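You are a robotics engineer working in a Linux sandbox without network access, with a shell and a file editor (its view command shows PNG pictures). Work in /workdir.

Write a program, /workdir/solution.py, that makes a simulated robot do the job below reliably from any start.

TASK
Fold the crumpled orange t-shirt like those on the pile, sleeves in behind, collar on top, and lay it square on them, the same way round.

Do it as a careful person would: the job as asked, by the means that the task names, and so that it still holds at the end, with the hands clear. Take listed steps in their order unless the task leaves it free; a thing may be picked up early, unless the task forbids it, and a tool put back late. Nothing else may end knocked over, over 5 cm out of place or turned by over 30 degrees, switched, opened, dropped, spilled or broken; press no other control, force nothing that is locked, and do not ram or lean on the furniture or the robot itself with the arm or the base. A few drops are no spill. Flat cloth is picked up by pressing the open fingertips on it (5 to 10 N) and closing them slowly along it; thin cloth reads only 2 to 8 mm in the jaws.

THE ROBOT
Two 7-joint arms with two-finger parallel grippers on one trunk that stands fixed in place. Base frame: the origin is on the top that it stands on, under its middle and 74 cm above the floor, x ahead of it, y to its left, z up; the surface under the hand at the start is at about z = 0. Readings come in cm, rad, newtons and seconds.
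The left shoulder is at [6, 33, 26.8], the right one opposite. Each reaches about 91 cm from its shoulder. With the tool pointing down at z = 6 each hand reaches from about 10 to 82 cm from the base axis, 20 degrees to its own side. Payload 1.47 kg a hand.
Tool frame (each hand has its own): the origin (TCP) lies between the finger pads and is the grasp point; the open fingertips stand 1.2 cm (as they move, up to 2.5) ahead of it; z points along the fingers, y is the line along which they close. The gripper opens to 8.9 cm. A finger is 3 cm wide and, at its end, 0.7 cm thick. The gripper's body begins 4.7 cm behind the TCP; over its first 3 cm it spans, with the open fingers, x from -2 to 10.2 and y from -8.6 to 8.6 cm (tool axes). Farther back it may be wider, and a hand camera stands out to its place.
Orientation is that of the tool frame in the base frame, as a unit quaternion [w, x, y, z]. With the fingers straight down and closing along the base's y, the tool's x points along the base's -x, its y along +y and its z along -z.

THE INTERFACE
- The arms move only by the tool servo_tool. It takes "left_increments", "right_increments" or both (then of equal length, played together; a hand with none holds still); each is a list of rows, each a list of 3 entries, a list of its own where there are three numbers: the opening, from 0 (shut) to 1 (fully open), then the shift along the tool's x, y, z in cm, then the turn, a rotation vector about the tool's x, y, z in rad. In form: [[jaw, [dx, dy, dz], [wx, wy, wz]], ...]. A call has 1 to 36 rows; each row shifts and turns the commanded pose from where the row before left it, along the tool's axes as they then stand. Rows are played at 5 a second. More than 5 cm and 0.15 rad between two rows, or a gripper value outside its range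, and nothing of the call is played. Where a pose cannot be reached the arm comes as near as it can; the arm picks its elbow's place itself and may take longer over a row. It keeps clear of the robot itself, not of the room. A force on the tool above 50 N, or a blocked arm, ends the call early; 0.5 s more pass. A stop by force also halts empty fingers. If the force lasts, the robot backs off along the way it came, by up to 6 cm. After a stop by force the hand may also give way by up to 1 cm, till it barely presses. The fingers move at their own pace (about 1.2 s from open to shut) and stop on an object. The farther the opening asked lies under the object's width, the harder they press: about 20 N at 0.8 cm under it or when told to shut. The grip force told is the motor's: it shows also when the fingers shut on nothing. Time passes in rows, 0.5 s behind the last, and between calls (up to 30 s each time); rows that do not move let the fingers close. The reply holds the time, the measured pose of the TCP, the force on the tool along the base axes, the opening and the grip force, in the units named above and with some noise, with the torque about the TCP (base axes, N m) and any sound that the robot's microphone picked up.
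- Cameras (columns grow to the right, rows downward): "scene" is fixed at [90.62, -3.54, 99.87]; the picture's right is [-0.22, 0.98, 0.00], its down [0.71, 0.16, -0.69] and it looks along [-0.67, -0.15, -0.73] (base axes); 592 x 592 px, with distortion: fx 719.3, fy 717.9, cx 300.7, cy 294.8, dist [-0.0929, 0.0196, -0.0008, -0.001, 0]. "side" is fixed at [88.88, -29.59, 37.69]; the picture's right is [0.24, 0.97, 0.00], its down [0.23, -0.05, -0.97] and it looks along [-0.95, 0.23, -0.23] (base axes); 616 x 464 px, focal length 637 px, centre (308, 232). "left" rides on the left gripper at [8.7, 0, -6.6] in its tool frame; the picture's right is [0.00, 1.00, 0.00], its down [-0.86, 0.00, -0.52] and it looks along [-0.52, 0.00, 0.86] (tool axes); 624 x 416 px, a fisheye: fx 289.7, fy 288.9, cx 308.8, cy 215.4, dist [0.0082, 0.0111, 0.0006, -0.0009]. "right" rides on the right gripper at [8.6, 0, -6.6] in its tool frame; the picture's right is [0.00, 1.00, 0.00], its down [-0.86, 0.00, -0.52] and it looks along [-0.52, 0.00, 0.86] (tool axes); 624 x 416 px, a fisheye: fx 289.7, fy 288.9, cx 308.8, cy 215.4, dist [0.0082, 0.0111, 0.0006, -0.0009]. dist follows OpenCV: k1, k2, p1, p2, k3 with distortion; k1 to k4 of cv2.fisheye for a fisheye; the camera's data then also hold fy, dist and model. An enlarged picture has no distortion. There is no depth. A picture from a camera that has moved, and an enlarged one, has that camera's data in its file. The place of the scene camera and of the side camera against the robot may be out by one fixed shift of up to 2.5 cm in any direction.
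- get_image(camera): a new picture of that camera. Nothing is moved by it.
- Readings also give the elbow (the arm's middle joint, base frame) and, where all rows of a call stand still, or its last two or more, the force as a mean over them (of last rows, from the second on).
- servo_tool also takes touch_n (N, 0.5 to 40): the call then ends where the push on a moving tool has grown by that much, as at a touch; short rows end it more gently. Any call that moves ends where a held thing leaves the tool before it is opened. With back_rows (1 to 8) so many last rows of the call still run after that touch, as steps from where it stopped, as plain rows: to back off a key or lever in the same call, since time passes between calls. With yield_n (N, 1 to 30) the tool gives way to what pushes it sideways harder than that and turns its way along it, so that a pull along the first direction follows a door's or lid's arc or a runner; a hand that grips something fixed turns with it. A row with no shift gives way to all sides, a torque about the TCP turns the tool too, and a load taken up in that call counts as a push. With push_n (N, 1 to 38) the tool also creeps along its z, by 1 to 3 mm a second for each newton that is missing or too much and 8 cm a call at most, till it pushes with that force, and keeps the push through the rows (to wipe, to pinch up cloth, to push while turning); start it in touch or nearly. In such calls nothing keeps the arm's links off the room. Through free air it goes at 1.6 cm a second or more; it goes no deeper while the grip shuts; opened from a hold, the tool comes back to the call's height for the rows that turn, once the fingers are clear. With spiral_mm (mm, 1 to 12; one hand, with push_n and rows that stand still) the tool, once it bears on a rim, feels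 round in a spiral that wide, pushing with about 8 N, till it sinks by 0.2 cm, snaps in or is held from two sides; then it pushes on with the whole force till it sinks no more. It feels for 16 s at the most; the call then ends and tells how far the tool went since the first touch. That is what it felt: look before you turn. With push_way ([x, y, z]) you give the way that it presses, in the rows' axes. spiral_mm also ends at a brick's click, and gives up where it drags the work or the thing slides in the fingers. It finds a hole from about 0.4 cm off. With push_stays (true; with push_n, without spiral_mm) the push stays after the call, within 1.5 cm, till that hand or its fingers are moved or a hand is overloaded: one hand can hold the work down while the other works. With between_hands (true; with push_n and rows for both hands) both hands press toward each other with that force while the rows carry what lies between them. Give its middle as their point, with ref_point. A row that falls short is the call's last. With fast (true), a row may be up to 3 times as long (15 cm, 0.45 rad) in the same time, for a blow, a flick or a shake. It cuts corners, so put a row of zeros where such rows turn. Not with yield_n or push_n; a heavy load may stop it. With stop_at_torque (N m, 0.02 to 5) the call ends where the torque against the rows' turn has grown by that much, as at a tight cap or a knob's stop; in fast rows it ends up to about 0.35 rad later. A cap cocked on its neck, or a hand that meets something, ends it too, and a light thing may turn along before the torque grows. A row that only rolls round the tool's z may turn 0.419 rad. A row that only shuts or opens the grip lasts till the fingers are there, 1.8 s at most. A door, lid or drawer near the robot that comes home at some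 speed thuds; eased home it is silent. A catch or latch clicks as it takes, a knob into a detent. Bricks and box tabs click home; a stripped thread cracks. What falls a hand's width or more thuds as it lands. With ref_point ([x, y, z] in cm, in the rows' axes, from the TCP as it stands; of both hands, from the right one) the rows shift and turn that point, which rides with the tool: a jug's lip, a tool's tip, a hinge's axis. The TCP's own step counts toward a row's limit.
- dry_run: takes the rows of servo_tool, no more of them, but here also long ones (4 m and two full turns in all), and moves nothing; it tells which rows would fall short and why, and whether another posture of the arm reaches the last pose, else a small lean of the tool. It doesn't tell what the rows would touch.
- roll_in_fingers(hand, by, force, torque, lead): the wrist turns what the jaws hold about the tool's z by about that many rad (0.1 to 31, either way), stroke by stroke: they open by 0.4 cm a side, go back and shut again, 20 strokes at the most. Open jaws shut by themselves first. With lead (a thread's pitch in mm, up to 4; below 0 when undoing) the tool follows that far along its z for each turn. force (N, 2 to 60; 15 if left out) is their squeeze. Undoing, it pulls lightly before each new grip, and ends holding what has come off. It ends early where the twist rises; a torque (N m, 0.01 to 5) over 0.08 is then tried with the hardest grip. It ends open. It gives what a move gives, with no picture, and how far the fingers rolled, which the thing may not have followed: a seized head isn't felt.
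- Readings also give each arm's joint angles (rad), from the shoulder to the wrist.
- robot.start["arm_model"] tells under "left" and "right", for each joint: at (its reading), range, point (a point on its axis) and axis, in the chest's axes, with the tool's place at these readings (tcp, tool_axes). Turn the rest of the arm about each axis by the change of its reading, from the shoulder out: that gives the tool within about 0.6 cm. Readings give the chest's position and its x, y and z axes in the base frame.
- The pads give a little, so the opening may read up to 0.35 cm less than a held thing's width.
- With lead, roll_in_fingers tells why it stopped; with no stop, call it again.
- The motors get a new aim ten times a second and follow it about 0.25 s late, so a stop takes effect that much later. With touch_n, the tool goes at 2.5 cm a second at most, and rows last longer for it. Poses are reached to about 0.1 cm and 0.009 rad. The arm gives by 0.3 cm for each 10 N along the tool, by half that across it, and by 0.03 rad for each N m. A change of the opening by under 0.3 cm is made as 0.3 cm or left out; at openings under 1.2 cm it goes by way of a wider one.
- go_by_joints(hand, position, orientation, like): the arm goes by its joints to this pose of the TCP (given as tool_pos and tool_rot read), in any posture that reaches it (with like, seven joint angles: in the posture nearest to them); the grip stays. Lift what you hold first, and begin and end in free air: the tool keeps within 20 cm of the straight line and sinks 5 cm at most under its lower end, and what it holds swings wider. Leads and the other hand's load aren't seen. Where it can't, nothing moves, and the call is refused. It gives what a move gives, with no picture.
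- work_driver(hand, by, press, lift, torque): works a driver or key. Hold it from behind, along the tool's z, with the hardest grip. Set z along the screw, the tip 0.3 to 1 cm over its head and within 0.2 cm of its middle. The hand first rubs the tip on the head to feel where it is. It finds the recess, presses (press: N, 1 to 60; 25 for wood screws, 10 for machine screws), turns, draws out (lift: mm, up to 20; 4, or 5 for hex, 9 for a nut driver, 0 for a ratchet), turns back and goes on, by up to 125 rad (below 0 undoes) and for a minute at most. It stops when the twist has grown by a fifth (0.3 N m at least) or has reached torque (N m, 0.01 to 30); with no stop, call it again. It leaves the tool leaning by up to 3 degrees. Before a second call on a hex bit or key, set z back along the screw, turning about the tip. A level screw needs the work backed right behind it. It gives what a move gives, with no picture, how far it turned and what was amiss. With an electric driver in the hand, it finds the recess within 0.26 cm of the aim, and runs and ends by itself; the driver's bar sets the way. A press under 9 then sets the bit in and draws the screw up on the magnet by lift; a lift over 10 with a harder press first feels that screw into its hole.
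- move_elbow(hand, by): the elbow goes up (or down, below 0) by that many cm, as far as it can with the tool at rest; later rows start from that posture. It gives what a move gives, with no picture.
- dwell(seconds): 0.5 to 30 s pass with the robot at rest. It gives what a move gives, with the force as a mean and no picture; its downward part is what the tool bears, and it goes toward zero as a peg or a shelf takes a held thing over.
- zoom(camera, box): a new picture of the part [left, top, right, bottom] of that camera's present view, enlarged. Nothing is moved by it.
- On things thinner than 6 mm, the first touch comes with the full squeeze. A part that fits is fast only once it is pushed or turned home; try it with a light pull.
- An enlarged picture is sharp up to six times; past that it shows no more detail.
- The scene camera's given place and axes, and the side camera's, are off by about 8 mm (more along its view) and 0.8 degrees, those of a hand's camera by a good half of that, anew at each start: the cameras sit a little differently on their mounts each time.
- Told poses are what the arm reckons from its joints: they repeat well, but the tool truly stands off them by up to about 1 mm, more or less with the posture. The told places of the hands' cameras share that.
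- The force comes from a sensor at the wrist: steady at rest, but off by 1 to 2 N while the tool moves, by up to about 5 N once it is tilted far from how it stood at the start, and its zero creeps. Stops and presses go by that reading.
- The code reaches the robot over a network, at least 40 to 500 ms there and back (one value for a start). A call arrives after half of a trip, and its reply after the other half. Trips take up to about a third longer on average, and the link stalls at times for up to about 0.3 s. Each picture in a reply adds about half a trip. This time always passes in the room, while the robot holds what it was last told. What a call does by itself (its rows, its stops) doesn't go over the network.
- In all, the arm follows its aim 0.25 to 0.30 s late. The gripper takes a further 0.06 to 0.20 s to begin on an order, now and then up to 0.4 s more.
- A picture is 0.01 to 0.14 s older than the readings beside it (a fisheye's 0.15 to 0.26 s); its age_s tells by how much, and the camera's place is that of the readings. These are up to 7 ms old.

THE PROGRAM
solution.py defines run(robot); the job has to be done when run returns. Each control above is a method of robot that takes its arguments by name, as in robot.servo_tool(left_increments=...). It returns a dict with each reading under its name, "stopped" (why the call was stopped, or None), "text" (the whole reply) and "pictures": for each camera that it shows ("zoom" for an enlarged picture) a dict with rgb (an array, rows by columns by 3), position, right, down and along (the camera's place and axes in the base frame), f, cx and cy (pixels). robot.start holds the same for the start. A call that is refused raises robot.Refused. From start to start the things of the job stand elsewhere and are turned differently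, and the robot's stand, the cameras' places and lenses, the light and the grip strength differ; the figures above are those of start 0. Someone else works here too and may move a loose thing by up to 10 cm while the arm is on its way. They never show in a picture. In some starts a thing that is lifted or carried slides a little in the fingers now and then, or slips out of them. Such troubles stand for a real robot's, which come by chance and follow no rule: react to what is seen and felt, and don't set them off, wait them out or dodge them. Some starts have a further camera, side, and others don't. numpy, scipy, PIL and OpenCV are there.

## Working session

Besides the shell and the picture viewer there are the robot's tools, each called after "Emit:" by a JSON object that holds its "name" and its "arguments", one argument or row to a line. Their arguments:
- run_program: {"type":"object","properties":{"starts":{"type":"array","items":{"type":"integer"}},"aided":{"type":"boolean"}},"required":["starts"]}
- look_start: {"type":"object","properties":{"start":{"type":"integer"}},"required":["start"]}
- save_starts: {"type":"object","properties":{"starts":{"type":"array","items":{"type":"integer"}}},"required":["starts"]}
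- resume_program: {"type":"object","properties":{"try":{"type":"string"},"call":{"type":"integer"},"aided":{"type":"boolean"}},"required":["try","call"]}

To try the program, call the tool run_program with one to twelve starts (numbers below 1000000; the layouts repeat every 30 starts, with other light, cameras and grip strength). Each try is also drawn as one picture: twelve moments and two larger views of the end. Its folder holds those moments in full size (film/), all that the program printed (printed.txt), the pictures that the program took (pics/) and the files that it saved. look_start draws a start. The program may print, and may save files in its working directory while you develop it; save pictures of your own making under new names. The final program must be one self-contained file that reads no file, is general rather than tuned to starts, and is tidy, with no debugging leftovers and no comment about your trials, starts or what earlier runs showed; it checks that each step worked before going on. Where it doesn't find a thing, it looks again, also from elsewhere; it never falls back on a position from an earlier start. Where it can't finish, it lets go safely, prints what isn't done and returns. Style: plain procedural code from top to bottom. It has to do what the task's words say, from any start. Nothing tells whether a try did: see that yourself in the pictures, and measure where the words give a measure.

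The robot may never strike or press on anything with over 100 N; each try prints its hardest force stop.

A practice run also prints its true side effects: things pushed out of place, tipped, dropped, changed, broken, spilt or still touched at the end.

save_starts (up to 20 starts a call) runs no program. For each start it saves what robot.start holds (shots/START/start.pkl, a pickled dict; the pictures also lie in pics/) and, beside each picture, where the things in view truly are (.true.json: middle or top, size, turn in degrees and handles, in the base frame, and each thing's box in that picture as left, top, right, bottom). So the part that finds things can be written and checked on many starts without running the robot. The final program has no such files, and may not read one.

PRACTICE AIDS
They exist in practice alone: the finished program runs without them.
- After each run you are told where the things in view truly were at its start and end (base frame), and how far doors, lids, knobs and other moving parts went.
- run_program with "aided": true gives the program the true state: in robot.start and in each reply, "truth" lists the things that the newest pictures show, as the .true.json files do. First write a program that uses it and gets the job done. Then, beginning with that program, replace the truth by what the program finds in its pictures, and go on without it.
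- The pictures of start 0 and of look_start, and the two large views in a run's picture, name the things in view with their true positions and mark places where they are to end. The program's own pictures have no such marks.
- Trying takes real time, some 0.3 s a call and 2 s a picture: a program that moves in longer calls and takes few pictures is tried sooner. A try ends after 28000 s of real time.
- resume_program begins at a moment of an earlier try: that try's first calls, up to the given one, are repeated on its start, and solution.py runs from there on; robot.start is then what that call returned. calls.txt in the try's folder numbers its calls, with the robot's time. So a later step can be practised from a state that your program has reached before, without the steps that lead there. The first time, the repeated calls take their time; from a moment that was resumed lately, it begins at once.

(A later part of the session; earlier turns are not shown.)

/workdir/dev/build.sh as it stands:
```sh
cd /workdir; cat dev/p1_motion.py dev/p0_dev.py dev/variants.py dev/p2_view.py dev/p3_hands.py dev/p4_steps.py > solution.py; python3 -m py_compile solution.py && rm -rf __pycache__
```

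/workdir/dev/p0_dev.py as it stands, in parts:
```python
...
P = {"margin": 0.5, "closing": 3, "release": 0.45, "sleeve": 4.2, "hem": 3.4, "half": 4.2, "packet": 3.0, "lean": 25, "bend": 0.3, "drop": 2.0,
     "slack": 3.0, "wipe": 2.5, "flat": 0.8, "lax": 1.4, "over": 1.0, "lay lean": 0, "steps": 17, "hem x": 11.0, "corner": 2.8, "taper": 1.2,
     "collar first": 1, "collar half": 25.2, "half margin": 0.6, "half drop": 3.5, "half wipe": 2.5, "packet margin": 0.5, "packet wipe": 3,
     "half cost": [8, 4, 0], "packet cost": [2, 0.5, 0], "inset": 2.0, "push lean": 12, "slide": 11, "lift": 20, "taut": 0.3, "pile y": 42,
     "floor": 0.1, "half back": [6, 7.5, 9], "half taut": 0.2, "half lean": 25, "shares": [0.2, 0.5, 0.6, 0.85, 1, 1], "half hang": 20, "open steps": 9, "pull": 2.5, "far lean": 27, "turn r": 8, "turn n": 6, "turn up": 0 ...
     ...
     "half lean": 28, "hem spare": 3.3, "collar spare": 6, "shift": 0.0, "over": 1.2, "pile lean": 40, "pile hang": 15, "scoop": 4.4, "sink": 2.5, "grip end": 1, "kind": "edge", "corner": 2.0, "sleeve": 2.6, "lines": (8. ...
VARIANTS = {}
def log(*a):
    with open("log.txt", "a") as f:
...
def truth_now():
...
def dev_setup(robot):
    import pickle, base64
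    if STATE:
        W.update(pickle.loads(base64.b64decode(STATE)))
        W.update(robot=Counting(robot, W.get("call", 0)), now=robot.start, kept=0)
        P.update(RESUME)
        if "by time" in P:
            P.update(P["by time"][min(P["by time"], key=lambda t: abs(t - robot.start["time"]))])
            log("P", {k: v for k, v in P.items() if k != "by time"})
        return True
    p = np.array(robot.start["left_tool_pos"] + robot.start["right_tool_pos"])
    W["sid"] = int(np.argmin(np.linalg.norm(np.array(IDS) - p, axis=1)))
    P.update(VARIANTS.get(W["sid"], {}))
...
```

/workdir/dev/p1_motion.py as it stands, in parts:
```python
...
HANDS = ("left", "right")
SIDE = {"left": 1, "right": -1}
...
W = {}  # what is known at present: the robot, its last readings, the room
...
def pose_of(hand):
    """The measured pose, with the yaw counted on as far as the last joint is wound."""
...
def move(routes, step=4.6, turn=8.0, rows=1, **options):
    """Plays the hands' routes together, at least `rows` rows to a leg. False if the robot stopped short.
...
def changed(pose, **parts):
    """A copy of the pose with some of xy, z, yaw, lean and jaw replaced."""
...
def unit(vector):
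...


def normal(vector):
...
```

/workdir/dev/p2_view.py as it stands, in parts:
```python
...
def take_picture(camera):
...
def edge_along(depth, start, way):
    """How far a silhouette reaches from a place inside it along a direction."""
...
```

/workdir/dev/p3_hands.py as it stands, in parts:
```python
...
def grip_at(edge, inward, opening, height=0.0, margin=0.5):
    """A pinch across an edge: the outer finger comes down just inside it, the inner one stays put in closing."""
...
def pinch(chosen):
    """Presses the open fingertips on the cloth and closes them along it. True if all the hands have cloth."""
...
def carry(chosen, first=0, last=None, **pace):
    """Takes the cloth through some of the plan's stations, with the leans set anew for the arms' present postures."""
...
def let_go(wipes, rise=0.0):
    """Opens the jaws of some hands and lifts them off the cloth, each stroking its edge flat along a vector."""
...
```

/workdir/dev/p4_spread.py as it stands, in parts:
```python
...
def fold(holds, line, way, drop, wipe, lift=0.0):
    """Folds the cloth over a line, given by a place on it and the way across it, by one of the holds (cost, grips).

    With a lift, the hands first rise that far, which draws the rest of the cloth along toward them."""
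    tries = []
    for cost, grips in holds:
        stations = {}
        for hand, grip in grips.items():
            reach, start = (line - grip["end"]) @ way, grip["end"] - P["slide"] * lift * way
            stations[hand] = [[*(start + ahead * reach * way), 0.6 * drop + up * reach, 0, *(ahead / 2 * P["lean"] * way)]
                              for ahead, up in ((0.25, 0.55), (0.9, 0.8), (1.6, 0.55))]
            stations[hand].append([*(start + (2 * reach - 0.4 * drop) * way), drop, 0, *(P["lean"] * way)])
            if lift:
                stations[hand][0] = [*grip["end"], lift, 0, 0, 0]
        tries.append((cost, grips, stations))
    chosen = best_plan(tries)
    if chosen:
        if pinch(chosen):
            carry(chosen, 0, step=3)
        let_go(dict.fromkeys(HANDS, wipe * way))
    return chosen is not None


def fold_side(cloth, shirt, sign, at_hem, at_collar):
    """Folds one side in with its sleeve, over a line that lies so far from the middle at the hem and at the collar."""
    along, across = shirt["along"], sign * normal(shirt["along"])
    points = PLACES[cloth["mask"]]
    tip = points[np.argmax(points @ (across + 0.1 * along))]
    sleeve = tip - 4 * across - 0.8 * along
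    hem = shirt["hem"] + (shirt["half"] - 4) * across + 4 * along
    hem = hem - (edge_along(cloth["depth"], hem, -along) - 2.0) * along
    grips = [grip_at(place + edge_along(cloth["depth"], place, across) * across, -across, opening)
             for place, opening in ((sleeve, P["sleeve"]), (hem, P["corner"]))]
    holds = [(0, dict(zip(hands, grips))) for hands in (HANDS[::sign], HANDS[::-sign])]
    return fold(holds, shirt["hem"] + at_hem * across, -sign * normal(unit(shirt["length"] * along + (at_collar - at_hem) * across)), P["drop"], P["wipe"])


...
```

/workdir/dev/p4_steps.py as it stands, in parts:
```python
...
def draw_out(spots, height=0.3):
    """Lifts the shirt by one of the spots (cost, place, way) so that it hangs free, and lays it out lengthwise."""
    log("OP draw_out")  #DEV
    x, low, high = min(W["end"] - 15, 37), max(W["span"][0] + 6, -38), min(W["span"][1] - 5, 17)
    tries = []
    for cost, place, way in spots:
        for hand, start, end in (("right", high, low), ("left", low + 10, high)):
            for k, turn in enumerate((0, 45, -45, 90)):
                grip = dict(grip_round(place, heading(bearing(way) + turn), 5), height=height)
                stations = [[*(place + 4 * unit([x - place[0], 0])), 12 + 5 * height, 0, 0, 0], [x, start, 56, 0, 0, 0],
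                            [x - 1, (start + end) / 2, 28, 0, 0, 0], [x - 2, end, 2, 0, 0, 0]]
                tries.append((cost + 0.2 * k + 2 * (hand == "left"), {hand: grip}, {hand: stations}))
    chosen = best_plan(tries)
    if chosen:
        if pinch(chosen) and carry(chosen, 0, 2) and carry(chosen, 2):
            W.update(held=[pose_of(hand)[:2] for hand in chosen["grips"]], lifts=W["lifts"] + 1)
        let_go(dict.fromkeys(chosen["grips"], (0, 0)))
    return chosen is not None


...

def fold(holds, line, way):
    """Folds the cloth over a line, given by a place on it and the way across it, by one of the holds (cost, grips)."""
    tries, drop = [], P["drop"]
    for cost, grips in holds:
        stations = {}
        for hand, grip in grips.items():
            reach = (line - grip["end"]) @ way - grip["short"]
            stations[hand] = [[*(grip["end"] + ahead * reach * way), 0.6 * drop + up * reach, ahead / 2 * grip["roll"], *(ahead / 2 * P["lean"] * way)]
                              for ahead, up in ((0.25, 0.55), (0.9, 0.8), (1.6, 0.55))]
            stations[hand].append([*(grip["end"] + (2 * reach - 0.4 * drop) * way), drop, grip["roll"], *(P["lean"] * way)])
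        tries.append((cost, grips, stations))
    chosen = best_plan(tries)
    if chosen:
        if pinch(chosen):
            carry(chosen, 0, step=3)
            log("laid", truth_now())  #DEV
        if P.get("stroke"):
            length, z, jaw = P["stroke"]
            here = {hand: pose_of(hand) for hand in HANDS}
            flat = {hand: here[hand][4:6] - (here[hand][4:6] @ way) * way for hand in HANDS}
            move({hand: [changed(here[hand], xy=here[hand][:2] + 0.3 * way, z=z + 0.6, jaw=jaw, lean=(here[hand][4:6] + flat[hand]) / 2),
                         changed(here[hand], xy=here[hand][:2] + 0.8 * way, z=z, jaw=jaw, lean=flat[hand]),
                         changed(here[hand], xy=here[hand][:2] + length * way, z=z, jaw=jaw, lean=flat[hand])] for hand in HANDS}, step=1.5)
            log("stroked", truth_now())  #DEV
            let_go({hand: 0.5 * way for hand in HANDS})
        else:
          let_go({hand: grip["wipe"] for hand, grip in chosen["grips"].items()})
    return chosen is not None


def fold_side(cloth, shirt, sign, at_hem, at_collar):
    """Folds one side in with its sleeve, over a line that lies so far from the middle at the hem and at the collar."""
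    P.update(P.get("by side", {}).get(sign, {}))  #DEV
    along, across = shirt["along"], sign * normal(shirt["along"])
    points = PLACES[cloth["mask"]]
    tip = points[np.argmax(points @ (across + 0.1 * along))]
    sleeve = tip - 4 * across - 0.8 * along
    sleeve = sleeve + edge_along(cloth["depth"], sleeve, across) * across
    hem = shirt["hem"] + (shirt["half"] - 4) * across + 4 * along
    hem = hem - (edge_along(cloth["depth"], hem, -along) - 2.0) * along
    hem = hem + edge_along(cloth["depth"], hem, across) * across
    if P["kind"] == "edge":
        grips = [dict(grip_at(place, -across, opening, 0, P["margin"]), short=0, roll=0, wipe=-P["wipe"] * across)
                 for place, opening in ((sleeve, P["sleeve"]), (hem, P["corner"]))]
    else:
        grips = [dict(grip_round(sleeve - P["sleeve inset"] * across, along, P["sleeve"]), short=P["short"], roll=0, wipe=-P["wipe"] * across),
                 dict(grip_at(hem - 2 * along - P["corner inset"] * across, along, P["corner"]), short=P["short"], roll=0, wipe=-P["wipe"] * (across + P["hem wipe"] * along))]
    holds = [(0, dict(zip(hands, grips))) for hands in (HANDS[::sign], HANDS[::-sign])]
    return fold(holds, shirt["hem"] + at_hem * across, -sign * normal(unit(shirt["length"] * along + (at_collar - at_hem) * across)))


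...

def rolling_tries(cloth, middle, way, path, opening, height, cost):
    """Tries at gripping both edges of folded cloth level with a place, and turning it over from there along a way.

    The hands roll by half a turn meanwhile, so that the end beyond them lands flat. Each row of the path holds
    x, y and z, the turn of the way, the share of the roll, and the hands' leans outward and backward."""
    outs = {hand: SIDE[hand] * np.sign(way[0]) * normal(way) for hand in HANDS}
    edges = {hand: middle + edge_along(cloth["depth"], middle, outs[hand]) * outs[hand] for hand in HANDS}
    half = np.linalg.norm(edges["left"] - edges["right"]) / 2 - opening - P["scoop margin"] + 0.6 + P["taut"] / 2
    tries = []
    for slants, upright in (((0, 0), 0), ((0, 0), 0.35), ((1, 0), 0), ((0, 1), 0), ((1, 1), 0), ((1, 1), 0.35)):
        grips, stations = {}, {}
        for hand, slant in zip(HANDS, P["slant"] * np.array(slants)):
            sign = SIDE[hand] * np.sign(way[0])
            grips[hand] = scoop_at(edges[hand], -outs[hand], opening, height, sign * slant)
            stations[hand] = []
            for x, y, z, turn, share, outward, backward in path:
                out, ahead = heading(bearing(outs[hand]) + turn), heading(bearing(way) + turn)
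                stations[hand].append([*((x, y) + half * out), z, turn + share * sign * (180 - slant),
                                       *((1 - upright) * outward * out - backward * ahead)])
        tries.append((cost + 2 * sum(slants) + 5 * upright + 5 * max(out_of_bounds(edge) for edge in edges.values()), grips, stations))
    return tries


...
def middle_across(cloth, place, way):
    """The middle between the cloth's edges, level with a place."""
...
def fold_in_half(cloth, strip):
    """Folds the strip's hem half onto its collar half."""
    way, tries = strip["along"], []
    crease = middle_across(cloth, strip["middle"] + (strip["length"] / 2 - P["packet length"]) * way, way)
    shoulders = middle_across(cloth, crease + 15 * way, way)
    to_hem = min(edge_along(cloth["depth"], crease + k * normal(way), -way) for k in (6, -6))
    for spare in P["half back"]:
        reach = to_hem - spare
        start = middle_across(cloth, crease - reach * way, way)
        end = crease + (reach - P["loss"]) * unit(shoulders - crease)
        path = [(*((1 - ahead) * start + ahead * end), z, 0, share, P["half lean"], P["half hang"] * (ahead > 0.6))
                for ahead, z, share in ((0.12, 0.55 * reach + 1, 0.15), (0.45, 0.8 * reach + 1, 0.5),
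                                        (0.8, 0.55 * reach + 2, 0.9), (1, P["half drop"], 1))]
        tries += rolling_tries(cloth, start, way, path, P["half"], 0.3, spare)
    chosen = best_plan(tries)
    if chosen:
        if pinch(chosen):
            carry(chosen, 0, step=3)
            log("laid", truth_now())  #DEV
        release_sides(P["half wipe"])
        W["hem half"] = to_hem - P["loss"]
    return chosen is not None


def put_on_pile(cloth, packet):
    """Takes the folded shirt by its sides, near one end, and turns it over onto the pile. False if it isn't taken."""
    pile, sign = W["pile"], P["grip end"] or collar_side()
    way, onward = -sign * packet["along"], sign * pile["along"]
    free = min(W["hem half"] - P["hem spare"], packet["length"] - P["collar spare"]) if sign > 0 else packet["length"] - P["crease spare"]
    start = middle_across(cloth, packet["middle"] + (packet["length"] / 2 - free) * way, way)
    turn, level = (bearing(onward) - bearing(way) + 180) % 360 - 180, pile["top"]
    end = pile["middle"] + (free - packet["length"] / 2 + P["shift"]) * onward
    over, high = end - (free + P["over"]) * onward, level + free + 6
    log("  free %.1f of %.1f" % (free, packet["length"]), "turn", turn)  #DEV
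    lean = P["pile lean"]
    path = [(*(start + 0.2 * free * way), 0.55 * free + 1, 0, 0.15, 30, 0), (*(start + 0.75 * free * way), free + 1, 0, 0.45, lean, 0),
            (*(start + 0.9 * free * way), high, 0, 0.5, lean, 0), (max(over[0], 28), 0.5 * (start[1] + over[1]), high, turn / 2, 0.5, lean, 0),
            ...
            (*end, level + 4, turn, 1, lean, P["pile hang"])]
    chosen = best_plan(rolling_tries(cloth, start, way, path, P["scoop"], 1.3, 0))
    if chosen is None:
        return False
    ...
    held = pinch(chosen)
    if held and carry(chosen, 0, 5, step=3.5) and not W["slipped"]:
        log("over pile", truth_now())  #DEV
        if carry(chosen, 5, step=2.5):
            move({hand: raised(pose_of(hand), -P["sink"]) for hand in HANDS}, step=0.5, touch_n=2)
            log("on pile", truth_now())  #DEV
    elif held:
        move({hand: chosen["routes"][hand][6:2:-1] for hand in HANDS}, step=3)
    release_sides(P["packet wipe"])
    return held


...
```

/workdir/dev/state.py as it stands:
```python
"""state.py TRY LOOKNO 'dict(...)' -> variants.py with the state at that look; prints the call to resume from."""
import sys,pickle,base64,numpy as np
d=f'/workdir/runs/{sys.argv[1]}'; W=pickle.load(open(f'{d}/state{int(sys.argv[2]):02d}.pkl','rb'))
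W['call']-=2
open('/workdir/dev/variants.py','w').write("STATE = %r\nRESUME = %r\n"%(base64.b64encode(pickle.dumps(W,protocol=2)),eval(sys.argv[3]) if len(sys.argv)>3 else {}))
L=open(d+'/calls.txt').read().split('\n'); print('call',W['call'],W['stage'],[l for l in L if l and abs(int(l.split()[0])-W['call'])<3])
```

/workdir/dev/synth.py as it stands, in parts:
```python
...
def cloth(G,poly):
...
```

View /workdir/dev/a.png

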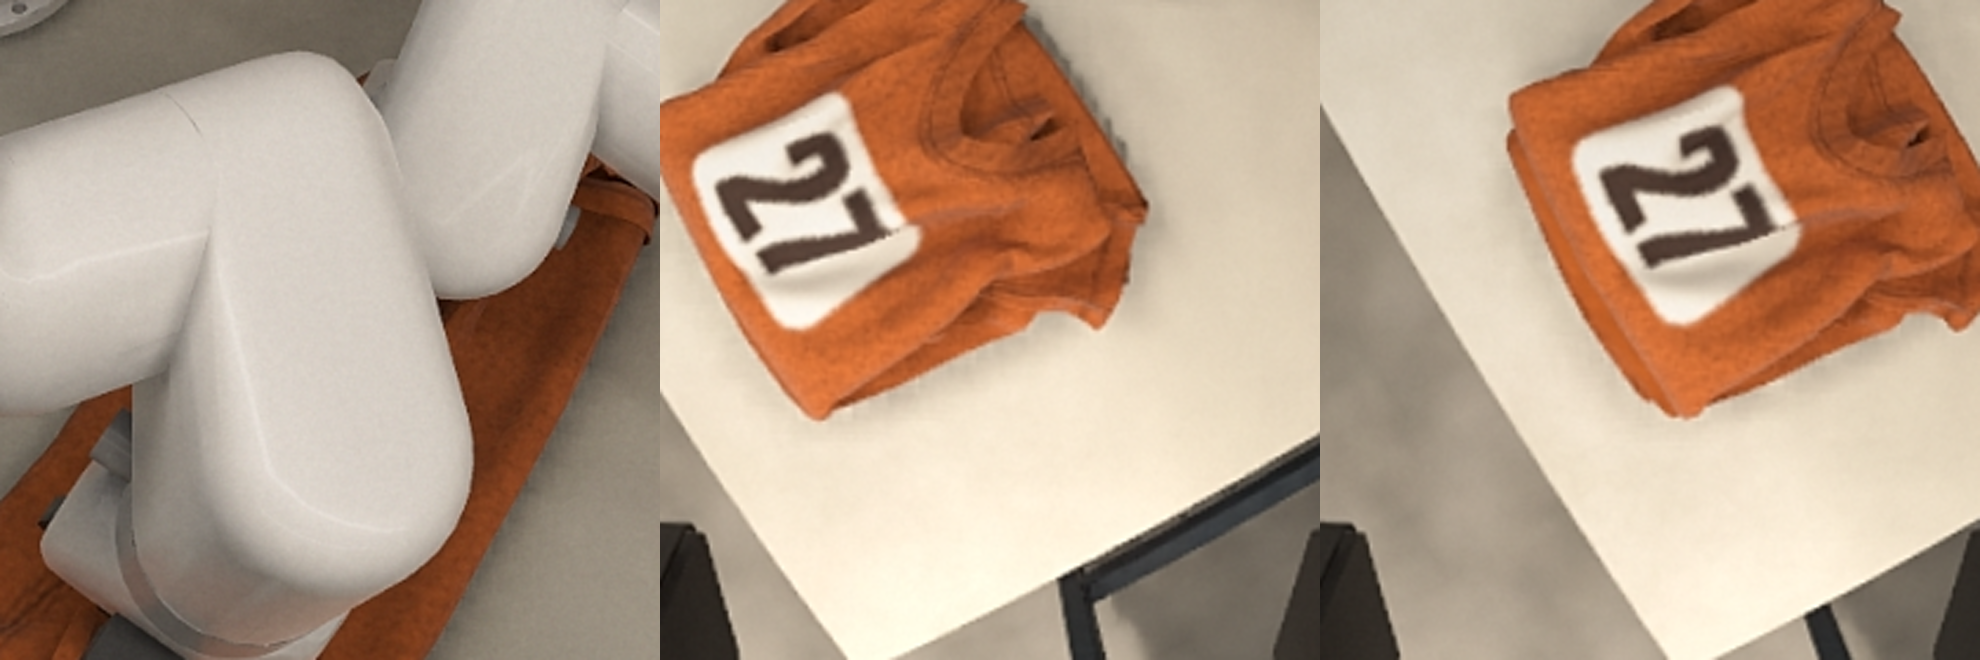

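```bash
cd /workdir; python3 - <<'E'
import re
p='dev/p4_steps.py'; s=open(p).read()
a=s.index('        if P.get("stroke"):'); b=s.index('    return chosen is not None',a)
s=s[:a]+'        snap("laid")  #DEV\n        let_go(dict.fromkeys(HANDS, wipe * way))\n'+s[b:]
s=s.replace('def fold(holds, line, way):','def fold(holds, line, way, drop, wipe):').replace('    tries, drop = [], P["drop"]\n','    tries = []\n')
s=s.replace(' @ way - grip["short"]',' @ way').replace('ahead / 2 * grip["roll"], ','0, ').replace('drop, grip["roll"], *','drop, 0, *')
s=s.replace('''        if pinch(chosen):
            carry(chosen, 0, step=3)
            log("laid", truth_now())  #DEV
        snap''','''        if pinch(chosen):
            snap("pinched")  #DEV
            carry(chosen, 0, step=3)
            log("laid", truth_now())  #DEV
        snap''')
a=s.index('    if P["kind"] == "edge":'); b=s.index('    holds = [(0, dict(zip',a)
s=s[:a]+'''    grips = [grip_at(place, -across, opening, 0, P["margin"]) for place, opening in ((sleeve, P["sleeve"]), (hem, P["corner"]))]
'''+s[b:]
s=s.replace('(at_collar - at_hem) * across)))','(at_collar - at_hem) * across)), P["drop"], P["wipe"])')
s=s.replace('''    for spare in P["half back"]:
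        reach = to_hem - spare''','''    if P["half kind"] == "end":
        holds, middle = [], middle_across(cloth, crease - (to_hem - 4) * way, way)
        for cost, apart in P["end apart"]:
            grips = {}
            for hand in HANDS:
                inside = middle + apart * SIDE[hand] * np.sign(way[0]) * normal(way)
                grips[hand] = grip_at(inside - edge_along(cloth["depth"], inside, -way) * way, way, P["end"], 0.5, P["end margin"])
            holds.append((cost, grips))
        W["hem half"] = to_hem - P["loss"] - P["end loss"]
        return fold(holds, crease - P["loss"] / 2 * way, unit(shoulders - middle), P["half drop"], P["end wipe"])
    for spare in P["half back"]:
        reach = to_hem - spare''')
s=s.replace('path, P["half"], 0.3, spare)','path, P["half"], 0.3, spare, P["half taut"])').replace('P["scoop"], 1.3, 0))','P["scoop"], 1.3, 0, P["taut"]))')
s=s.replace('opening, height, cost):','opening, height, cost, taut):').replace('+ 0.6 + P["taut"] / 2','+ 0.6 + taut / 2')
s=s.replace('''        if pinch(chosen):
            carry(chosen, 0, step=3)
            log("laid", truth_now())  #DEV
        release_sides''','''        if pinch(chosen):
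            snap("pinched")  #DEV
            carry(chosen, 0, step=3)
            log("laid", truth_now())  #DEV
            snap("laid")  #DEV
        release_sides''')
s=s.replace('''    if held and carry(chosen, 0, 5, step=3.5) and not W["slipped"]:
''','''    snap("pinched")  #DEV
    if held and carry(chosen, 0, 3, step=3.5) and draw_taut(chosen, 3) and carry(chosen, 3, 5, step=3.5) and not W["slipped"]:
''').replace('''            log("on pile", truth_now())  #DEV
''','''            log("on pile", truth_now())  #DEV
            snap("on")  #DEV
''')
s=s.replace('''def put_on_pile(''','''def draw_taut(chosen, station):
    """Moves the hands apart until the cloth between them is taut, and keeps them so from a station of the plan on."""
    snap("slack")  #DEV
    apart = (pose_of("left") - pose_of("right"))[:2]
    step = (P["widest"] * unit(apart) - apart) / 2
    move({hand: changed(pose_of(hand), xy=pose_of(hand)[:2] + SIDE[hand] * step) for hand in HANDS}, step=0.3, touch_n=P["tension"])
    gain = np.linalg.norm((pose_of("left") - pose_of("right"))[:2]) / np.linalg.norm(apart) - 1
    log("taut %.1f -> %.1f" % (np.linalg.norm(apart), np.linalg.norm(apart) * (1 + gain)), truth_now())  #DEV
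    snap("taut")  #DEV
    left, right = (chosen["routes"][hand][4 + station:, :2] for hand in HANDS)
    shift = gain / 2 * (left - right)
    left += shift
    right -= shift
    return not W["slipped"]


def put_on_pile(''')
open(p,'w').write(s)
p='dev/p0_dev.py'; s=open(p).read()
s=s.replace('VARIANTS = {}\n','''P.update({"half kind": "side", "end": 2.6, "end margin": -0.3, "end apart": [(0, 5.2), (2, 6.2)], "end loss": 2.5, "end wipe": 2.5, "half taut": 0.3, "widest": 20, "tension": 2.5})
VARIANTS = {}
def snap(name):
    if P.get("snap"):
        ims = [take_picture(hand)["rgb"][60:416, 112:512] for hand in HANDS]
        W["snaps"] = W.get("snaps", 0) + 1
        cv2.imwrite("s%02d_%s.png" % (W["snaps"], name), np.vstack(ims)[:, :, ::-1])
''')
s=s.replace('''        if "by time" in P:''','''        if "claim" in P:
            import os
            for k, v in enumerate(P["claim"]):
                try:
                    os.close(os.open("/tmp/claim_%s_%d" % (P["tag"], k), os.O_CREAT | os.O_EXCL)); P.update(v); log("claimed", k, v); break
                except OSError as e:
                    log("claim", k, e)
        if "by time" in P:''')
open(p,'w').write(s)
E
echo 'P.update({})' > dev/variants.py; sh dev/build.sh; PP='{"half kind":"end"}' python3 dev/synth.py h A42 A32 B53 B63 2>&1 | cut -c1-170;  PP='{"half back":[2.2,3,4]}' python3 dev/synth.py h A42 A32 B53 B63 2>&1 | cut -c1-170
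```

```text
A42 (np.float64(-45.0), np.float64(30.5))
  hem [5.7 0. ] along [1. 0.]
        plan ['left', 'right'] room -3.6 cost 13.8 it1 bend 4.3 Lmast -0.0@1 Lwalls -1.7@1 Rself -0.1@2 Rmast -0.3@2 Rwalls -3.4@1 = -3.6@1 tilts [4, 0]
        plan ['left', 'right'] room -3.0 cost 14.8 it2 bend 5.9 Lmast 0.4@2 Lwalls -1.8@1 Rself 1.1@2 Rmast 0.1@2 Rwalls -1.3@1 = -3.0@5 tilts [0, 1]
   half0 False open cpu 5.9 sim 1.3 miss 0.0 q6 2.04 q3 0.0
        plan ['left', 'right'] room -3.2 cost 12.8 it1 bend 3.1 Lmast 1.7@2 Lwalls -1.5@1 Rself 1.8@2 Rmast 2.0@2 Rwalls -1.5@1 = -3.2@4 tilts [3, 3]
        plan ['left', 'right'] room -3.1 cost 14.9 it2 bend 4.9 Lwalls -1.1@1 Rmast 1.7@2 Rwalls -0.4@1 = -3.1@4 tilts [0, 3]
   half3 False open cpu 5.5 sim 1.3 miss 0.0 q6 2.04 q3 0.0
A32 (np.float64(-45.0), np.float64(20.5))
  hem [ 5.7 -1.3] along [ 1.   -0.08]
        plan ['left', 'right'] room -3.1 cost 13.8 it4 bend 15.7 Lmast 0.3@2 Lwalls -0.1@4 Rself 0.5@2 Rmast 0.2@2 Rwalls -0.1@1 = -3.1@1 tilts [9, 0]
        plan ['left', 'right'] room -3.2 cost 14.8 it1 bend 3.0 Lmast -0.2@2 Lwalls -2.1@1 Rself -0.1@2 Rmast 0.8@2 Rwalls -3.0@1 = -3.2@5 tilts [0, 1]
   half0 False open cpu 5.8 sim 1.3 miss 0.0 q6 2.04 q3 0.1
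        plan ['left', 'right'] room -3.0 cost 12.5 it1 bend 4.5 Lmast 1.9@2 Lwalls 1.4@1 Rself 0.6@2 Rwalls -1.9@1 = -3.0@1 tilts [7, 2]
        plan ['left', 'right'] room -2.9 cost 14.6 it3 bend 7.2 Lmast 2.0@2 Lwalls 1.2@1 Rself 0.9@2 Rwalls 0.3@1 = -2.9@7 tilts [2, 1]
   half3 False open cpu 5.6 sim 1.3 miss 0.0 q6 2.04 q3 0.1
B53 (np.float64(-45.0), np.float64(22.45))
  hem [52.  -3.1] along [-1.  0.]
        plan ['left', 'right'] room -2.2 cost 12.6 it3 bend 20.3 Ljoints 2.1@7 Lwalls -2.0@2 Rself 1.7@7 Rwalls -2.0@2 = -2.2@4 tilts [7, 20]
        plan ['left', 'right'] room -2.0 cost 12.6 it1 bend 3.9 Lmast 1.9@7 Lwalls -2.0@2 Rself 1.8@7 Rwalls -2.0@2 = -0.5@7 tilts [4, 6]
   half0 False open cpu 5.3 sim 1.3 miss 0.0 q6 2.04 q3 0.2
        plan ['left', 'right'] room -1.1 cost 13.6 it8 bend 54.0 Ljoints 2.2@6 Lwalls 1.0@2 Rjoints 2.2@7 Rmast 1.8@7 Rwalls 1.0@2 = -1.1@3 tilts [12, 26]
        plan ['left', 'right'] room -0.9 cost 12.8 it6 bend 27.7 Ljoints 0.7@7 Lself 1.6@7 Lmast -0.6@7 Lwalls 0.0@4 Rjoints 1.1@4 Rself 0.8@7 Rwalls 1.0@2 = -0.9@3 tilts
   half3 False open cpu 6.0 sim 1.3 miss 0.0 q6 2.04 q3 0.2
B63 (np.float64(-45.0), np.float64(21.2))
  hem [59.  -4.3] along [-1.  0.]
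        plan ['left', 'right'] room -1.2 cost 12.2 it7 bend 36.5 Lwalls 0.9@2 Rwalls 0.9@2 = -1.2@4 tilts [28, 15]
        plan ['left', 'right'] room -0.0 cost 11.6 it7 bend 34.5 Lwalls 0.9@2 Rself 0.2@7 Rwalls 0.9@2 = -0.0@4 tilts [28, 14]
   half0 False open cpu 6.2 sim 1.3 miss 0.0 q6 2.04 q3 0.2
        plan ['left', 'right'] room -4.4 cost 14.7 it0 bend 0.0 Ljoints 2.1@7 = -4.4@6 tilts [0, 0]
        plan ['left', 'right'] room 1.6 cost 8.9 it8 bend 40.6 = 1.6@3 tilts [38, 3]
   half3 True open cpu 6.0 sim 19.9 miss 0.0 q6 0.37 q3 1.1
A42 (np.float64(-45.0), np.float64(30.5))
  hem [5.7 0. ] along [1. 0.]
        plan ['left', 'right'] room 2.5 cost 4.0 it2 bend 4.1  tilts [17, 22]
   half0 True open cpu 0.8 sim 19.1 miss 0.0 q6 0.33 q3 0.6
        plan ['left', 'right'] room 2.6 cost 3.5 it4 bend 3.7  tilts [10, 15]
   half3 True open cpu 1.0 sim 19.1 miss 0.0 q6 0.32 q3 0.8
A32 (np.float64(-45.0), np.float64(20.5))
  hem [ 5.7 -1.3] along [ 1.   -0.08]
        plan ['left', 'right'] room 1.4 cost 6.7 it6 bend 10.7 Rjoints 1.7@3 Rself 1.4@3 tilts [16, 27]
        plan ['left', 'right'] room 1.5 cost 7.2 it8 bend 8.5 Rjoints 2.0@3 Rself 1.5@3 tilts [14, 26]
        plan ['left', 'right'] room 1.5 cost 8.8 it6 bend 15.5 Rjoints 1.6@3 Rself 1.5@3 tilts [16, 27]
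        plan ['left', 'right'] room 1.8 cost 7.4 it5 bend 8.3 Rjoints 1.9@3 Rself 1.8@3 tilts [11, 24]
        plan ['left', 'right'] room 1.4 cost 9.2 it6 bend 16.4 Rjoints 1.7@3 Rself 1.4@3 Rwalls 1.5@5 tilts [22, 26]
        plan ['left', 'right'] room -0.1 cost 12.9 it7 bend 22.6 Rjoints 2.1@6 Rself 0.8@3 Rmast -0.1@2 tilts [16, 19]
        plan ['left', 'right'] room 1.5 cost 9.4 it8 bend 13.2 Rjoints 2.0@3 Rself 1.5@3 tilts [14, 26]
        plan ['left', 'right'] room 1.4 cost 9.7 it8 bend 15.1 Rjoints 2.0@3 Rself 1.4@3 tilts [20, 25]
        plan ['left', 'right'] room -0.7 cost 14.6 it6 bend 17.3 Rjoints 1.9@3 Rself -0.7@3 Rmast -0.3@2 tilts [14, 20]
   half0 True open cpu 24.6 sim 19.3 miss 0.0 q6 0.32 q3 0.5
        plan ['left', 'right'] room 1.8 cost 5.5 it8 bend 7.8 Rjoints 2.1@3 Rself 1.8@3 Rwalls 1.9@5 tilts [7, 22]
        plan ['left', 'right'] room 1.9 cost 5.9 it8 bend 7.8 Rself 1.9@3 tilts [6, 21]
        plan ['left', 'right'] room 1.8 cost 7.5 it8 bend 9.7 Rjoints 2.1@3 Rself 1.8@3 tilts [7, 22]
   half3 True open cpu 6.3 sim 19.3 miss 0.0 q6 0.33 q3 0.7
B53 (np.float64(-45.0), np.float64(22.45))
  hem [52.  -3.1] along [-1.  0.]
        plan ['left', 'right'] room 1.0 cost 8.8 it4 bend 16.9 Rjoints 1.4@4 Rwalls 1.0@3 = 1.8@5 tilts [37, 31]
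        plan ['left', 'right'] room -1.3 cost 12.3 it1 bend 2.9 Ljoints -0.1@3 Lwalls -1.2@3 Rjoints 0.1@3 Rself 1.6@7 Rwalls -1.3@3 tilts [18, 17]
        plan ['left', 'right'] room 0.2 cost 11.1 it2 bend 8.5 Ljoints 2.0@3 Lwalls 0.8@3 Rjoints 1.7@4 Rwalls 0.2@3 = 1.5@5 tilts [30, 28]
        plan ['left', 'right'] room 1.4 cost 8.7 it3 bend 9.7 Ljoints 1.5@4 Lwalls 1.4@3 Rwalls 1.4@3 tilts [25, 25]
        plan ['left', 'right'] room -1.0 cost 14.0 it2 bend 6.9 Ljoints 1.8@3 Lwalls -1.0@3 Rjoints 2.0@4 Rself 1.4@7 Rwalls -0.3@3 tilts [24, 25]
        plan ['left', 'right'] room -1.3 cost 14.5 it2 bend 6.8 Lwalls -0.1@3 Rjoints 1.6@3 Rself 0.7@7 Rwalls -1.3@3 tilts [26, 22]
        plan ['left', 'right'] room -0.2 cost 12.2 it2 bend 7.2 Ljoints -0.2@3 Lwalls -0.0@3 Rreach 1.7@4 Rjoints 0.6@3 Rself 0.8@7 Rwalls -0.2@3 tilts [23, 22]
        plan ['left', 'right'] room -1.2 cost 14.2 it1 bend 2.5 Ljoints 0.4@3 Lwalls -1.1@3 Rjoints 0.1@3 Rself 1.7@7 Rwalls -1.2@3 tilts [19, 18]
        plan ['left', 'right'] room -0.7 cost 13.9 it3 bend 9.8 Lreach 1.7@4 Ljoints 0.9@3 Lwalls 0.5@3 Rjoints 1.5@3 Rwalls -0.7@3 tilts [25, 21]
        plan ['left', 'right'] room -0.3 cost 13.1 it1 bend 3.7 Ljoints -0.2@3 Lwalls -0.2@3 Rjoints 0.2@3 Rself 0.0@7 Rwalls -0.3@3 = 1.8@5 tilts [18, 17]
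        plan ['left', 'right'] room -0.0 cost 13.2 it2 bend 5.5 Ljoints 0.8@3 Lwalls -0.0@3 Rjoints 0.3@3 Rwalls 0.3@3 tilts [19, 20]
        plan ['left', 'right'] room -0.2 cost 14.2 it4 bend 13.9 Lwalls 2.1@3 Rjoints 0.8@3 Rwalls -0.2@3 = 2.2@5 tilts [28, 18]
        plan ['left', 'right'] room -1.0 cost 16.3 it3 bend 10.5 Ljoints 1.9@3 Lwalls -0.5@3 Rjoints 0.5@3 Rself 1.8@7 Rwalls -1.0@3 tilts [26, 24]
        plan ['left', 'right'] room -0.9 cost 16.4 it2 bend 7.2 Ljoints 0.2@3 Lwalls -0.3@3 Rjoints 0.8@3 Rself 1.9@7 Rwalls -0.9@3 tilts [23, 20]
   half0 True open cpu 21.0 sim 19.7 miss 0.2 q6 0.29 q3 2.3
        plan ['left', 'right'] room 0.3 cost 8.2 it2 bend 4.0 Ljoints 0.3@3 Lwalls 0.7@3 Rjoints 0.9@3 Rwalls 0.7@3 tilts [16, 16]
        plan ['left', 'right'] room 0.6 cost 8.2 it1 bend 2.7 Ljoints 0.6@3 Lwalls 0.8@3 Rjoints 0.6@3 Rwalls 0.8@3 tilts [13, 12]
        plan ['left', 'right'] room 0.4 cost 10.1 it3 bend 9.6 Rjoints 0.4@3 Rwalls 1.1@3 tilts [23, 18]
        plan ['left', 'right'] room 1.7 cost 7.6 it7 bend 6.9 Rjoints 1.7@3 Rwalls 1.7@3 tilts [17, 12]
        plan ['left', 'right'] room 0.5 cost 9.9 it2 bend 3.2 Ljoints 1.2@3 Lwalls 0.5@3 Rjoints 0.9@3 Rwalls 0.8@3 tilts [16, 16]
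        plan ['left', 'right'] room 0.5 cost 10.4 it2 bend 6.6 Ljoints 0.5@3 Lwalls 1.4@3 Rwalls 0.7@3 tilts [19, 16]
        plan ['left', 'right'] room 1.4 cost 8.7 it3 bend 6.5 Ljoints 1.7@3 Lwalls 1.9@3 Rjoints 1.4@3 Rwalls 1.5@3 tilts [18, 16]
        plan ['left', 'right'] room 0.6 cost 10.3 it1 bend 2.2 Ljoints 1.7@3 Lwalls 0.7@3 Rjoints 0.6@3 Rwalls 0.8@3 tilts [12, 13]
        plan ['left', 'right'] room 0.6 cost 10.2 it1 bend 1.6 Ljoints 0.6@3 Lwalls 0.8@3 Rjoints 1.8@2 Rself 1.8@7 Rwalls 0.7@3 tilts [13, 12]
        plan ['left', 'right'] room 1.1 cost 10.4 it3 bend 7.3 Ljoints 1.2@3 Lwalls 2.0@3 Rjoints 1.1@3 Rwalls 2.1@3 tilts [14, 14]
        plan ['left', 'right'] room 2.2 cost 8.9 it8 bend 8.7 Lwalls 2.2@3 tilts [15, 17]
        plan ['left', 'right'] room 1.5 cost 9.5 it1 bend 1.9 Ljoints 1.9@3 Lwalls 1.8@3 Rjoints 2.0@2 Rwalls 1.5@3 tilts [13, 11]
   half3 True open cpu 19.7 sim 20.5 miss 0.0 q6 0.19 q3 2.8
B63 (np.float64(-45.0), np.float64(21.2))
  hem [59.  -4.3] along [-1.  0.]
        plan ['left', 'right'] room 1.4 cost 6.5 it3 bend 8.1 Ljoints 1.4@3 Lwalls 2.0@3 Rwalls 1.7@3 = 2.0@1 tilts [22, 21]
        plan ['left', 'right'] room 1.3 cost 7.2 it2 bend 4.9 Ljoints 1.3@3 Lself 1.8@7 Lwalls 1.9@3 Rjoints 1.9@3 Rself 1.3@7 Rwalls 1.8@3 tilts [18, 18]
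        plan ['left', 'right'] room 0.5 cost 10.0 it2 bend 7.6 Ljoints 0.5@3 Lwalls 1.6@3 Rjoints 0.5@3 Rwalls 1.0@3 tilts [21, 18]
        plan ['left', 'right'] room 2.6 cost 5.9 it8 bend 8.7  tilts [18, 18]
        plan ['left', 'right'] room 1.8 cost 7.9 it3 bend 7.2 Lwalls 1.8@3 Rwalls 1.8@3 tilts [23, 21]
        plan ['left', 'right'] room 2.8 cost 5.6 it4 bend 5.7  tilts [26, 12]
   half0 True open cpu 10.6 sim 22.5 miss 0.0 q6 0.30 q3 2.2
        plan ['left', 'right'] room 2.2 cost 4.5 it8 bend 4.9 Rjoints 2.2@3 tilts [12, 10]
   half3 True open cpu 1.7 sim 20.5 miss 0.0 q6 0.26 q3 2.2
```

```bash
cd /workdir; python3 dev/state.py 030_start15 11 '{"force":1,"keep":1,"steps":4,"lax":2,"snap":1,"half":2.8,"half back":[2.2,3,4],"half taut":0,"half wipe":0.3,"packet length":23.5,"packet wipe":1,"scoop":4.0,"hem spare":3.0,"lines":(7.8,10.2),"tag":"a","claim":[{},{"lines":(7.0,10.2),"half taut":-1.5,"scoop":5.5,"packet wipe":2}]}'; sh dev/build.sh
```

```text
call 81 open ['79 148.3 s servo_tool', '80 151.3 s go_by_joints', '81 152.5 s go_by_joints', '82 152.6 s get_image', '83 152.7 s get_image']
```

Emit:
{"name": "resume_program", "arguments": {
  "try": "030_start15",
  "call": 81,
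  "aided": true
}}

```text
start 15: the program ran to its end; ended at 290 s after 87 calls; force stops 0; side effects: none; picture: runs/034_start15/film.png
truly, at the start (base frame, cm): orange t-shirt middle [18.7, 1.5, 2.6], its own corners (two of the hem, then the upper outer ends) [[23.3, 5.4, 0.6], [22.2, 0.1, 0.2], [16.8, 4.4, 0.1], [23.2, -12.4, 0.7]], the middle of its top edge [16.0, -3.3, 0.2], 20% lying open; folded orange t-shirt middle [30.7, 42.1, 3.1], turned 91.0 degrees; folded orange t-shirt middle [31.0, 41.7, 1.0], turned 89.0 degrees
truly, at the end (base frame, cm): orange t-shirt middle [30.4, 42.3, 5.7], its own corners (two of the hem, then the upper outer ends) [[25.6, 30.1, 7.0], [22.7, 53.7, 5.0], [31.0, 47.9, 4.6], [31.3, 36.2, 5.9]], the middle of its top edge [19.6, 41.4, 4.3], 26% lying open
```

Emit:
{"name": "resume_program", "arguments": {
  "try": "030_start15",
  "call": 81,
  "aided": true
}}

```text
start 15: the program ran to its end; ended at 188 s after 32 calls; force stops 0; side effects: none; picture: runs/035_start15/film.png
truly, at the start (base frame, cm): orange t-shirt middle [18.7, 1.5, 2.6], its own corners (two of the hem, then the upper outer ends) [[23.3, 5.4, 0.6], [22.2, 0.1, 0.2], [16.8, 4.4, 0.1], [23.2, -12.4, 0.7]], the middle of its top edge [16.0, -3.3, 0.2], 20% lying open; folded orange t-shirt middle [30.7, 42.1, 3.1], turned 91.0 degrees; folded orange t-shirt middle [31.0, 41.7, 1.0], turned 89.0 degrees
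truly, at the end (base frame, cm): orange t-shirt middle [28.8, 0.8, 0.9], its own corners (two of the hem, then the upper outer ends) [[8.6, -0.1, 3.9], [9.4, 8.4, 2.7], [36.6, 2.8, 2.3], [37.1, -5.6, 2.2]], the middle of its top edge [49.7, -2.0, 0.2], 46% lying open
```

```bash
cd /workdir; for r in runs/034* runs/035*; do echo $r $(stat -c '%y' $r/solution.py | cut -c12-19) $(stat -c '%y' $r/log.txt | cut -c12-19); grep claim $r/log.txt | cut -c1-200; done; python3 dev/ex.py 034 035
```

```text
runs/034_start15 06:29:23 06:43:13
[152.5    1] claimed 0 {}
runs/035_start15 06:44:43 06:47:27
[152.5    1] claim 0 [Errno 17] File exists: '/tmp/claim_a_0'
[152.5    1] claimed 1 {'lines': (7.0, 10.2), 'half taut': -1.5, 'scoop': 5.5, 'packet wipe': 2}
== 15
  laid                   H [  5.3 -17.1   0.2] [7.7 3.6 2.8] apart 21.0 N [49.7, -2.1, 0.2] top 4.1  []
  LOOK 2 one_side        H [  5.3 -17.1   0.2] [8.2 3.5 2.8] apart 21.0 N [49.7, -2.1, 0.2] top 3.8 ('31.07', '45.91', '0.83') ['call 98']
  laid                   H [ 8.2 -1.3  4. ] [8.2 3.4 2.8] apart 4.9 N [49.7, -2.1, 0.2] top 4.2  []
  LOOK 3 both_sides      H [ 8.6 -1.   4.5] [8.6 6.6 2.7] apart 7.8 N [49.6, -2.1, 0.2] top 4.8 ('20.73', '45.83', '0.87') ['call 113']
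  laid                   H [ 43.  -11.8   2.1] [46.8  7.5  2.5] apart 19.7 N [49.8, -2.3, 0.2] top 5.9  []
  LOOK 4 halved          H [ 43.  -11.9   2. ] [47.1  8.4  2.6] apart 20.7 N [49.8, -2.3, 0.2] top 5.9 ('21.21', '23.73', '0.89') ['call 127']
        free 17.4 of 23.4 turn 5.325732469558716
        rolls [(-175.0), (185.0)] [([14., 41.]), ([ 18., -36.])]
  taut 15.1 ->           H [ 28.6 -11.9  27.2] [29.   9.3 28.4] apart 21.2 N [31.8, -0.5, 28.7] top 31.2  []
  over pile              H [44.2 31.3 25.6] [43.  52.6 26.9] apart 21.4 N [46.2, 43.4, 27.2] top 29.7  []
  on pile                H [26.6 31.7  7.4] [24.1 53.   7.4] apart 21.4 N [19.8, 41.8, 5.2] top 8.2  []
  placed                 H [25.6 30.1  7. ] [22.7 53.7  5. ] apart 23.9 N [19.6, 41.4, 4.3] top 8.3  []
        neat? growth [-1.6  1.9] edges [-0.1  1.4] mark [1.5 0.8] fill 0.84 rise 3.7 turn 2
== 15
  laid                   H [  5.3 -17.2   0.2] [9.6 2.6 4.9] apart 20.8 N [49.7, -2.1, 0.2] top 5.6  []
  LOOK 2 one_side        H [  5.3 -17.2   0.2] [9.8 2.7 5. ] apart 21.0 N [49.7, -2.2, 0.2] top 5.7 ('30.75', '46.25', '0.82') ['call 98']
  laid                   H [ 8.4 -0.2  3.9] [9.3 4.6 2.7] apart 5.0 N [49.8, -2.2, 0.2] top 4.1  []
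  LOOK 3 both_sides      H [ 8.6 -0.1  3.9] [9.4 8.4 2.7] apart 8.6 N [49.7, -2.0, 0.2] top 4.5 ('20.49', '45.84', '0.84') ['call 112']
```

View /workdir/dev/a.png

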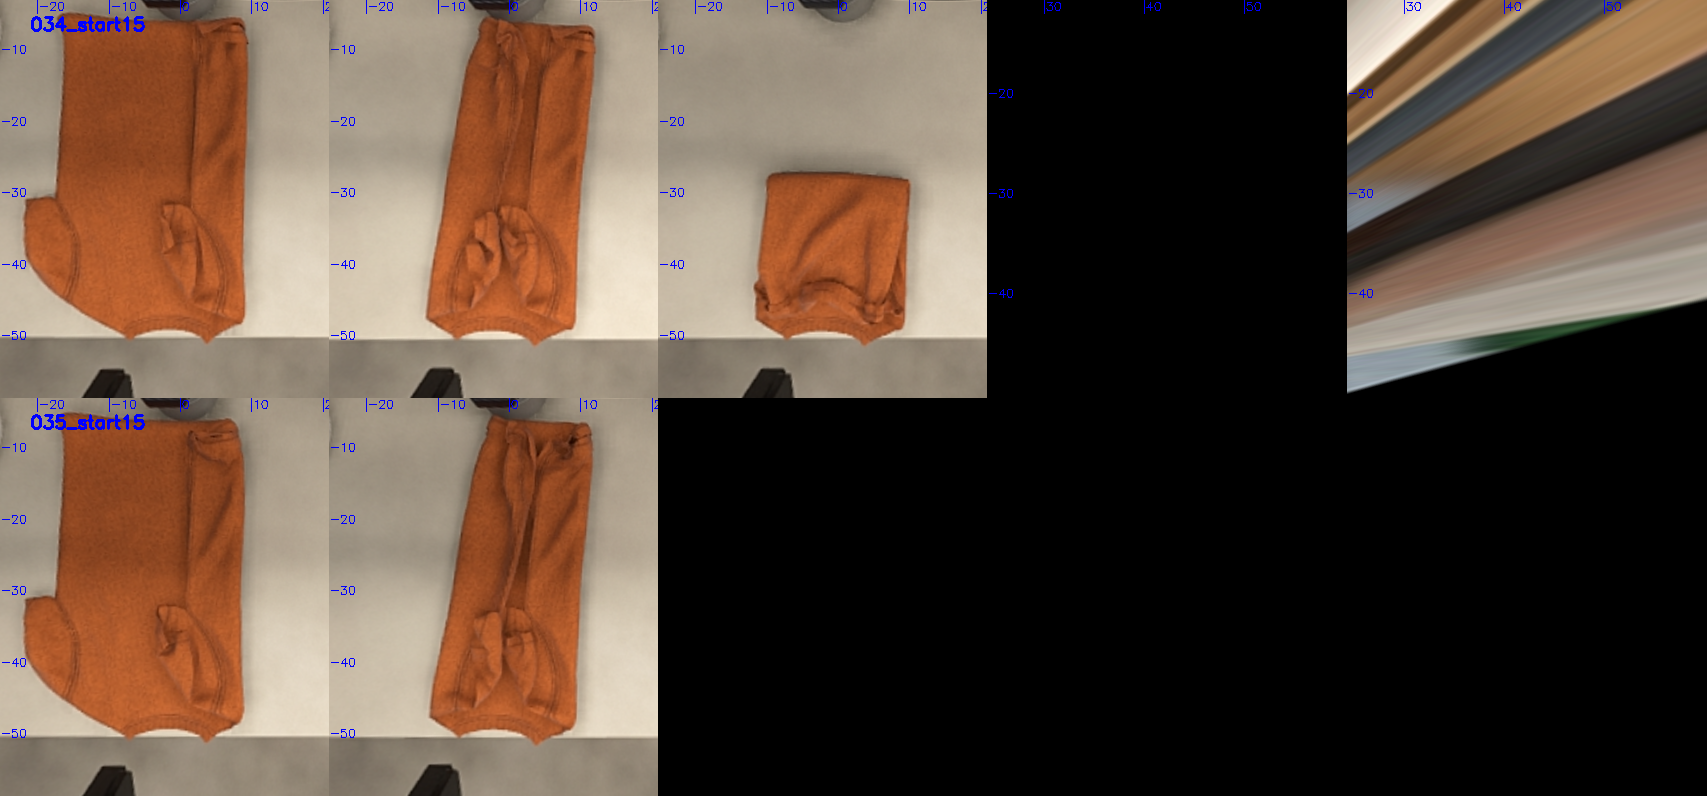

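```bash
cd /workdir; cat > dev/snaps.py <<'E'
import sys,glob,cv2,numpy as np
fs=sorted(glob.glob('/workdir/runs/%s_*/s[0-9]*.png'%sys.argv[1])); k=[int(a) for a in sys.argv[2:]]
fs=[f for f in fs if not k or int(f.split('/')[-1][1:3]) in k]; ims=[]
for f in fs:
    im=cv2.imread(f); cv2.putText(im,f.split('/')[-1][1:-4],(4,16),0,.6,(255,0,0),2); ims.append(im)
while len(ims)%5 and len(ims)>5: ims.append(ims[0]*0)
cv2.imwrite('/workdir/dev/b.png',np.vstack([np.hstack(ims[i:i+5]) for i in range(0,len(ims),5)]))
E
python3 dev/snaps.py 034
```

```text
(no output)
```

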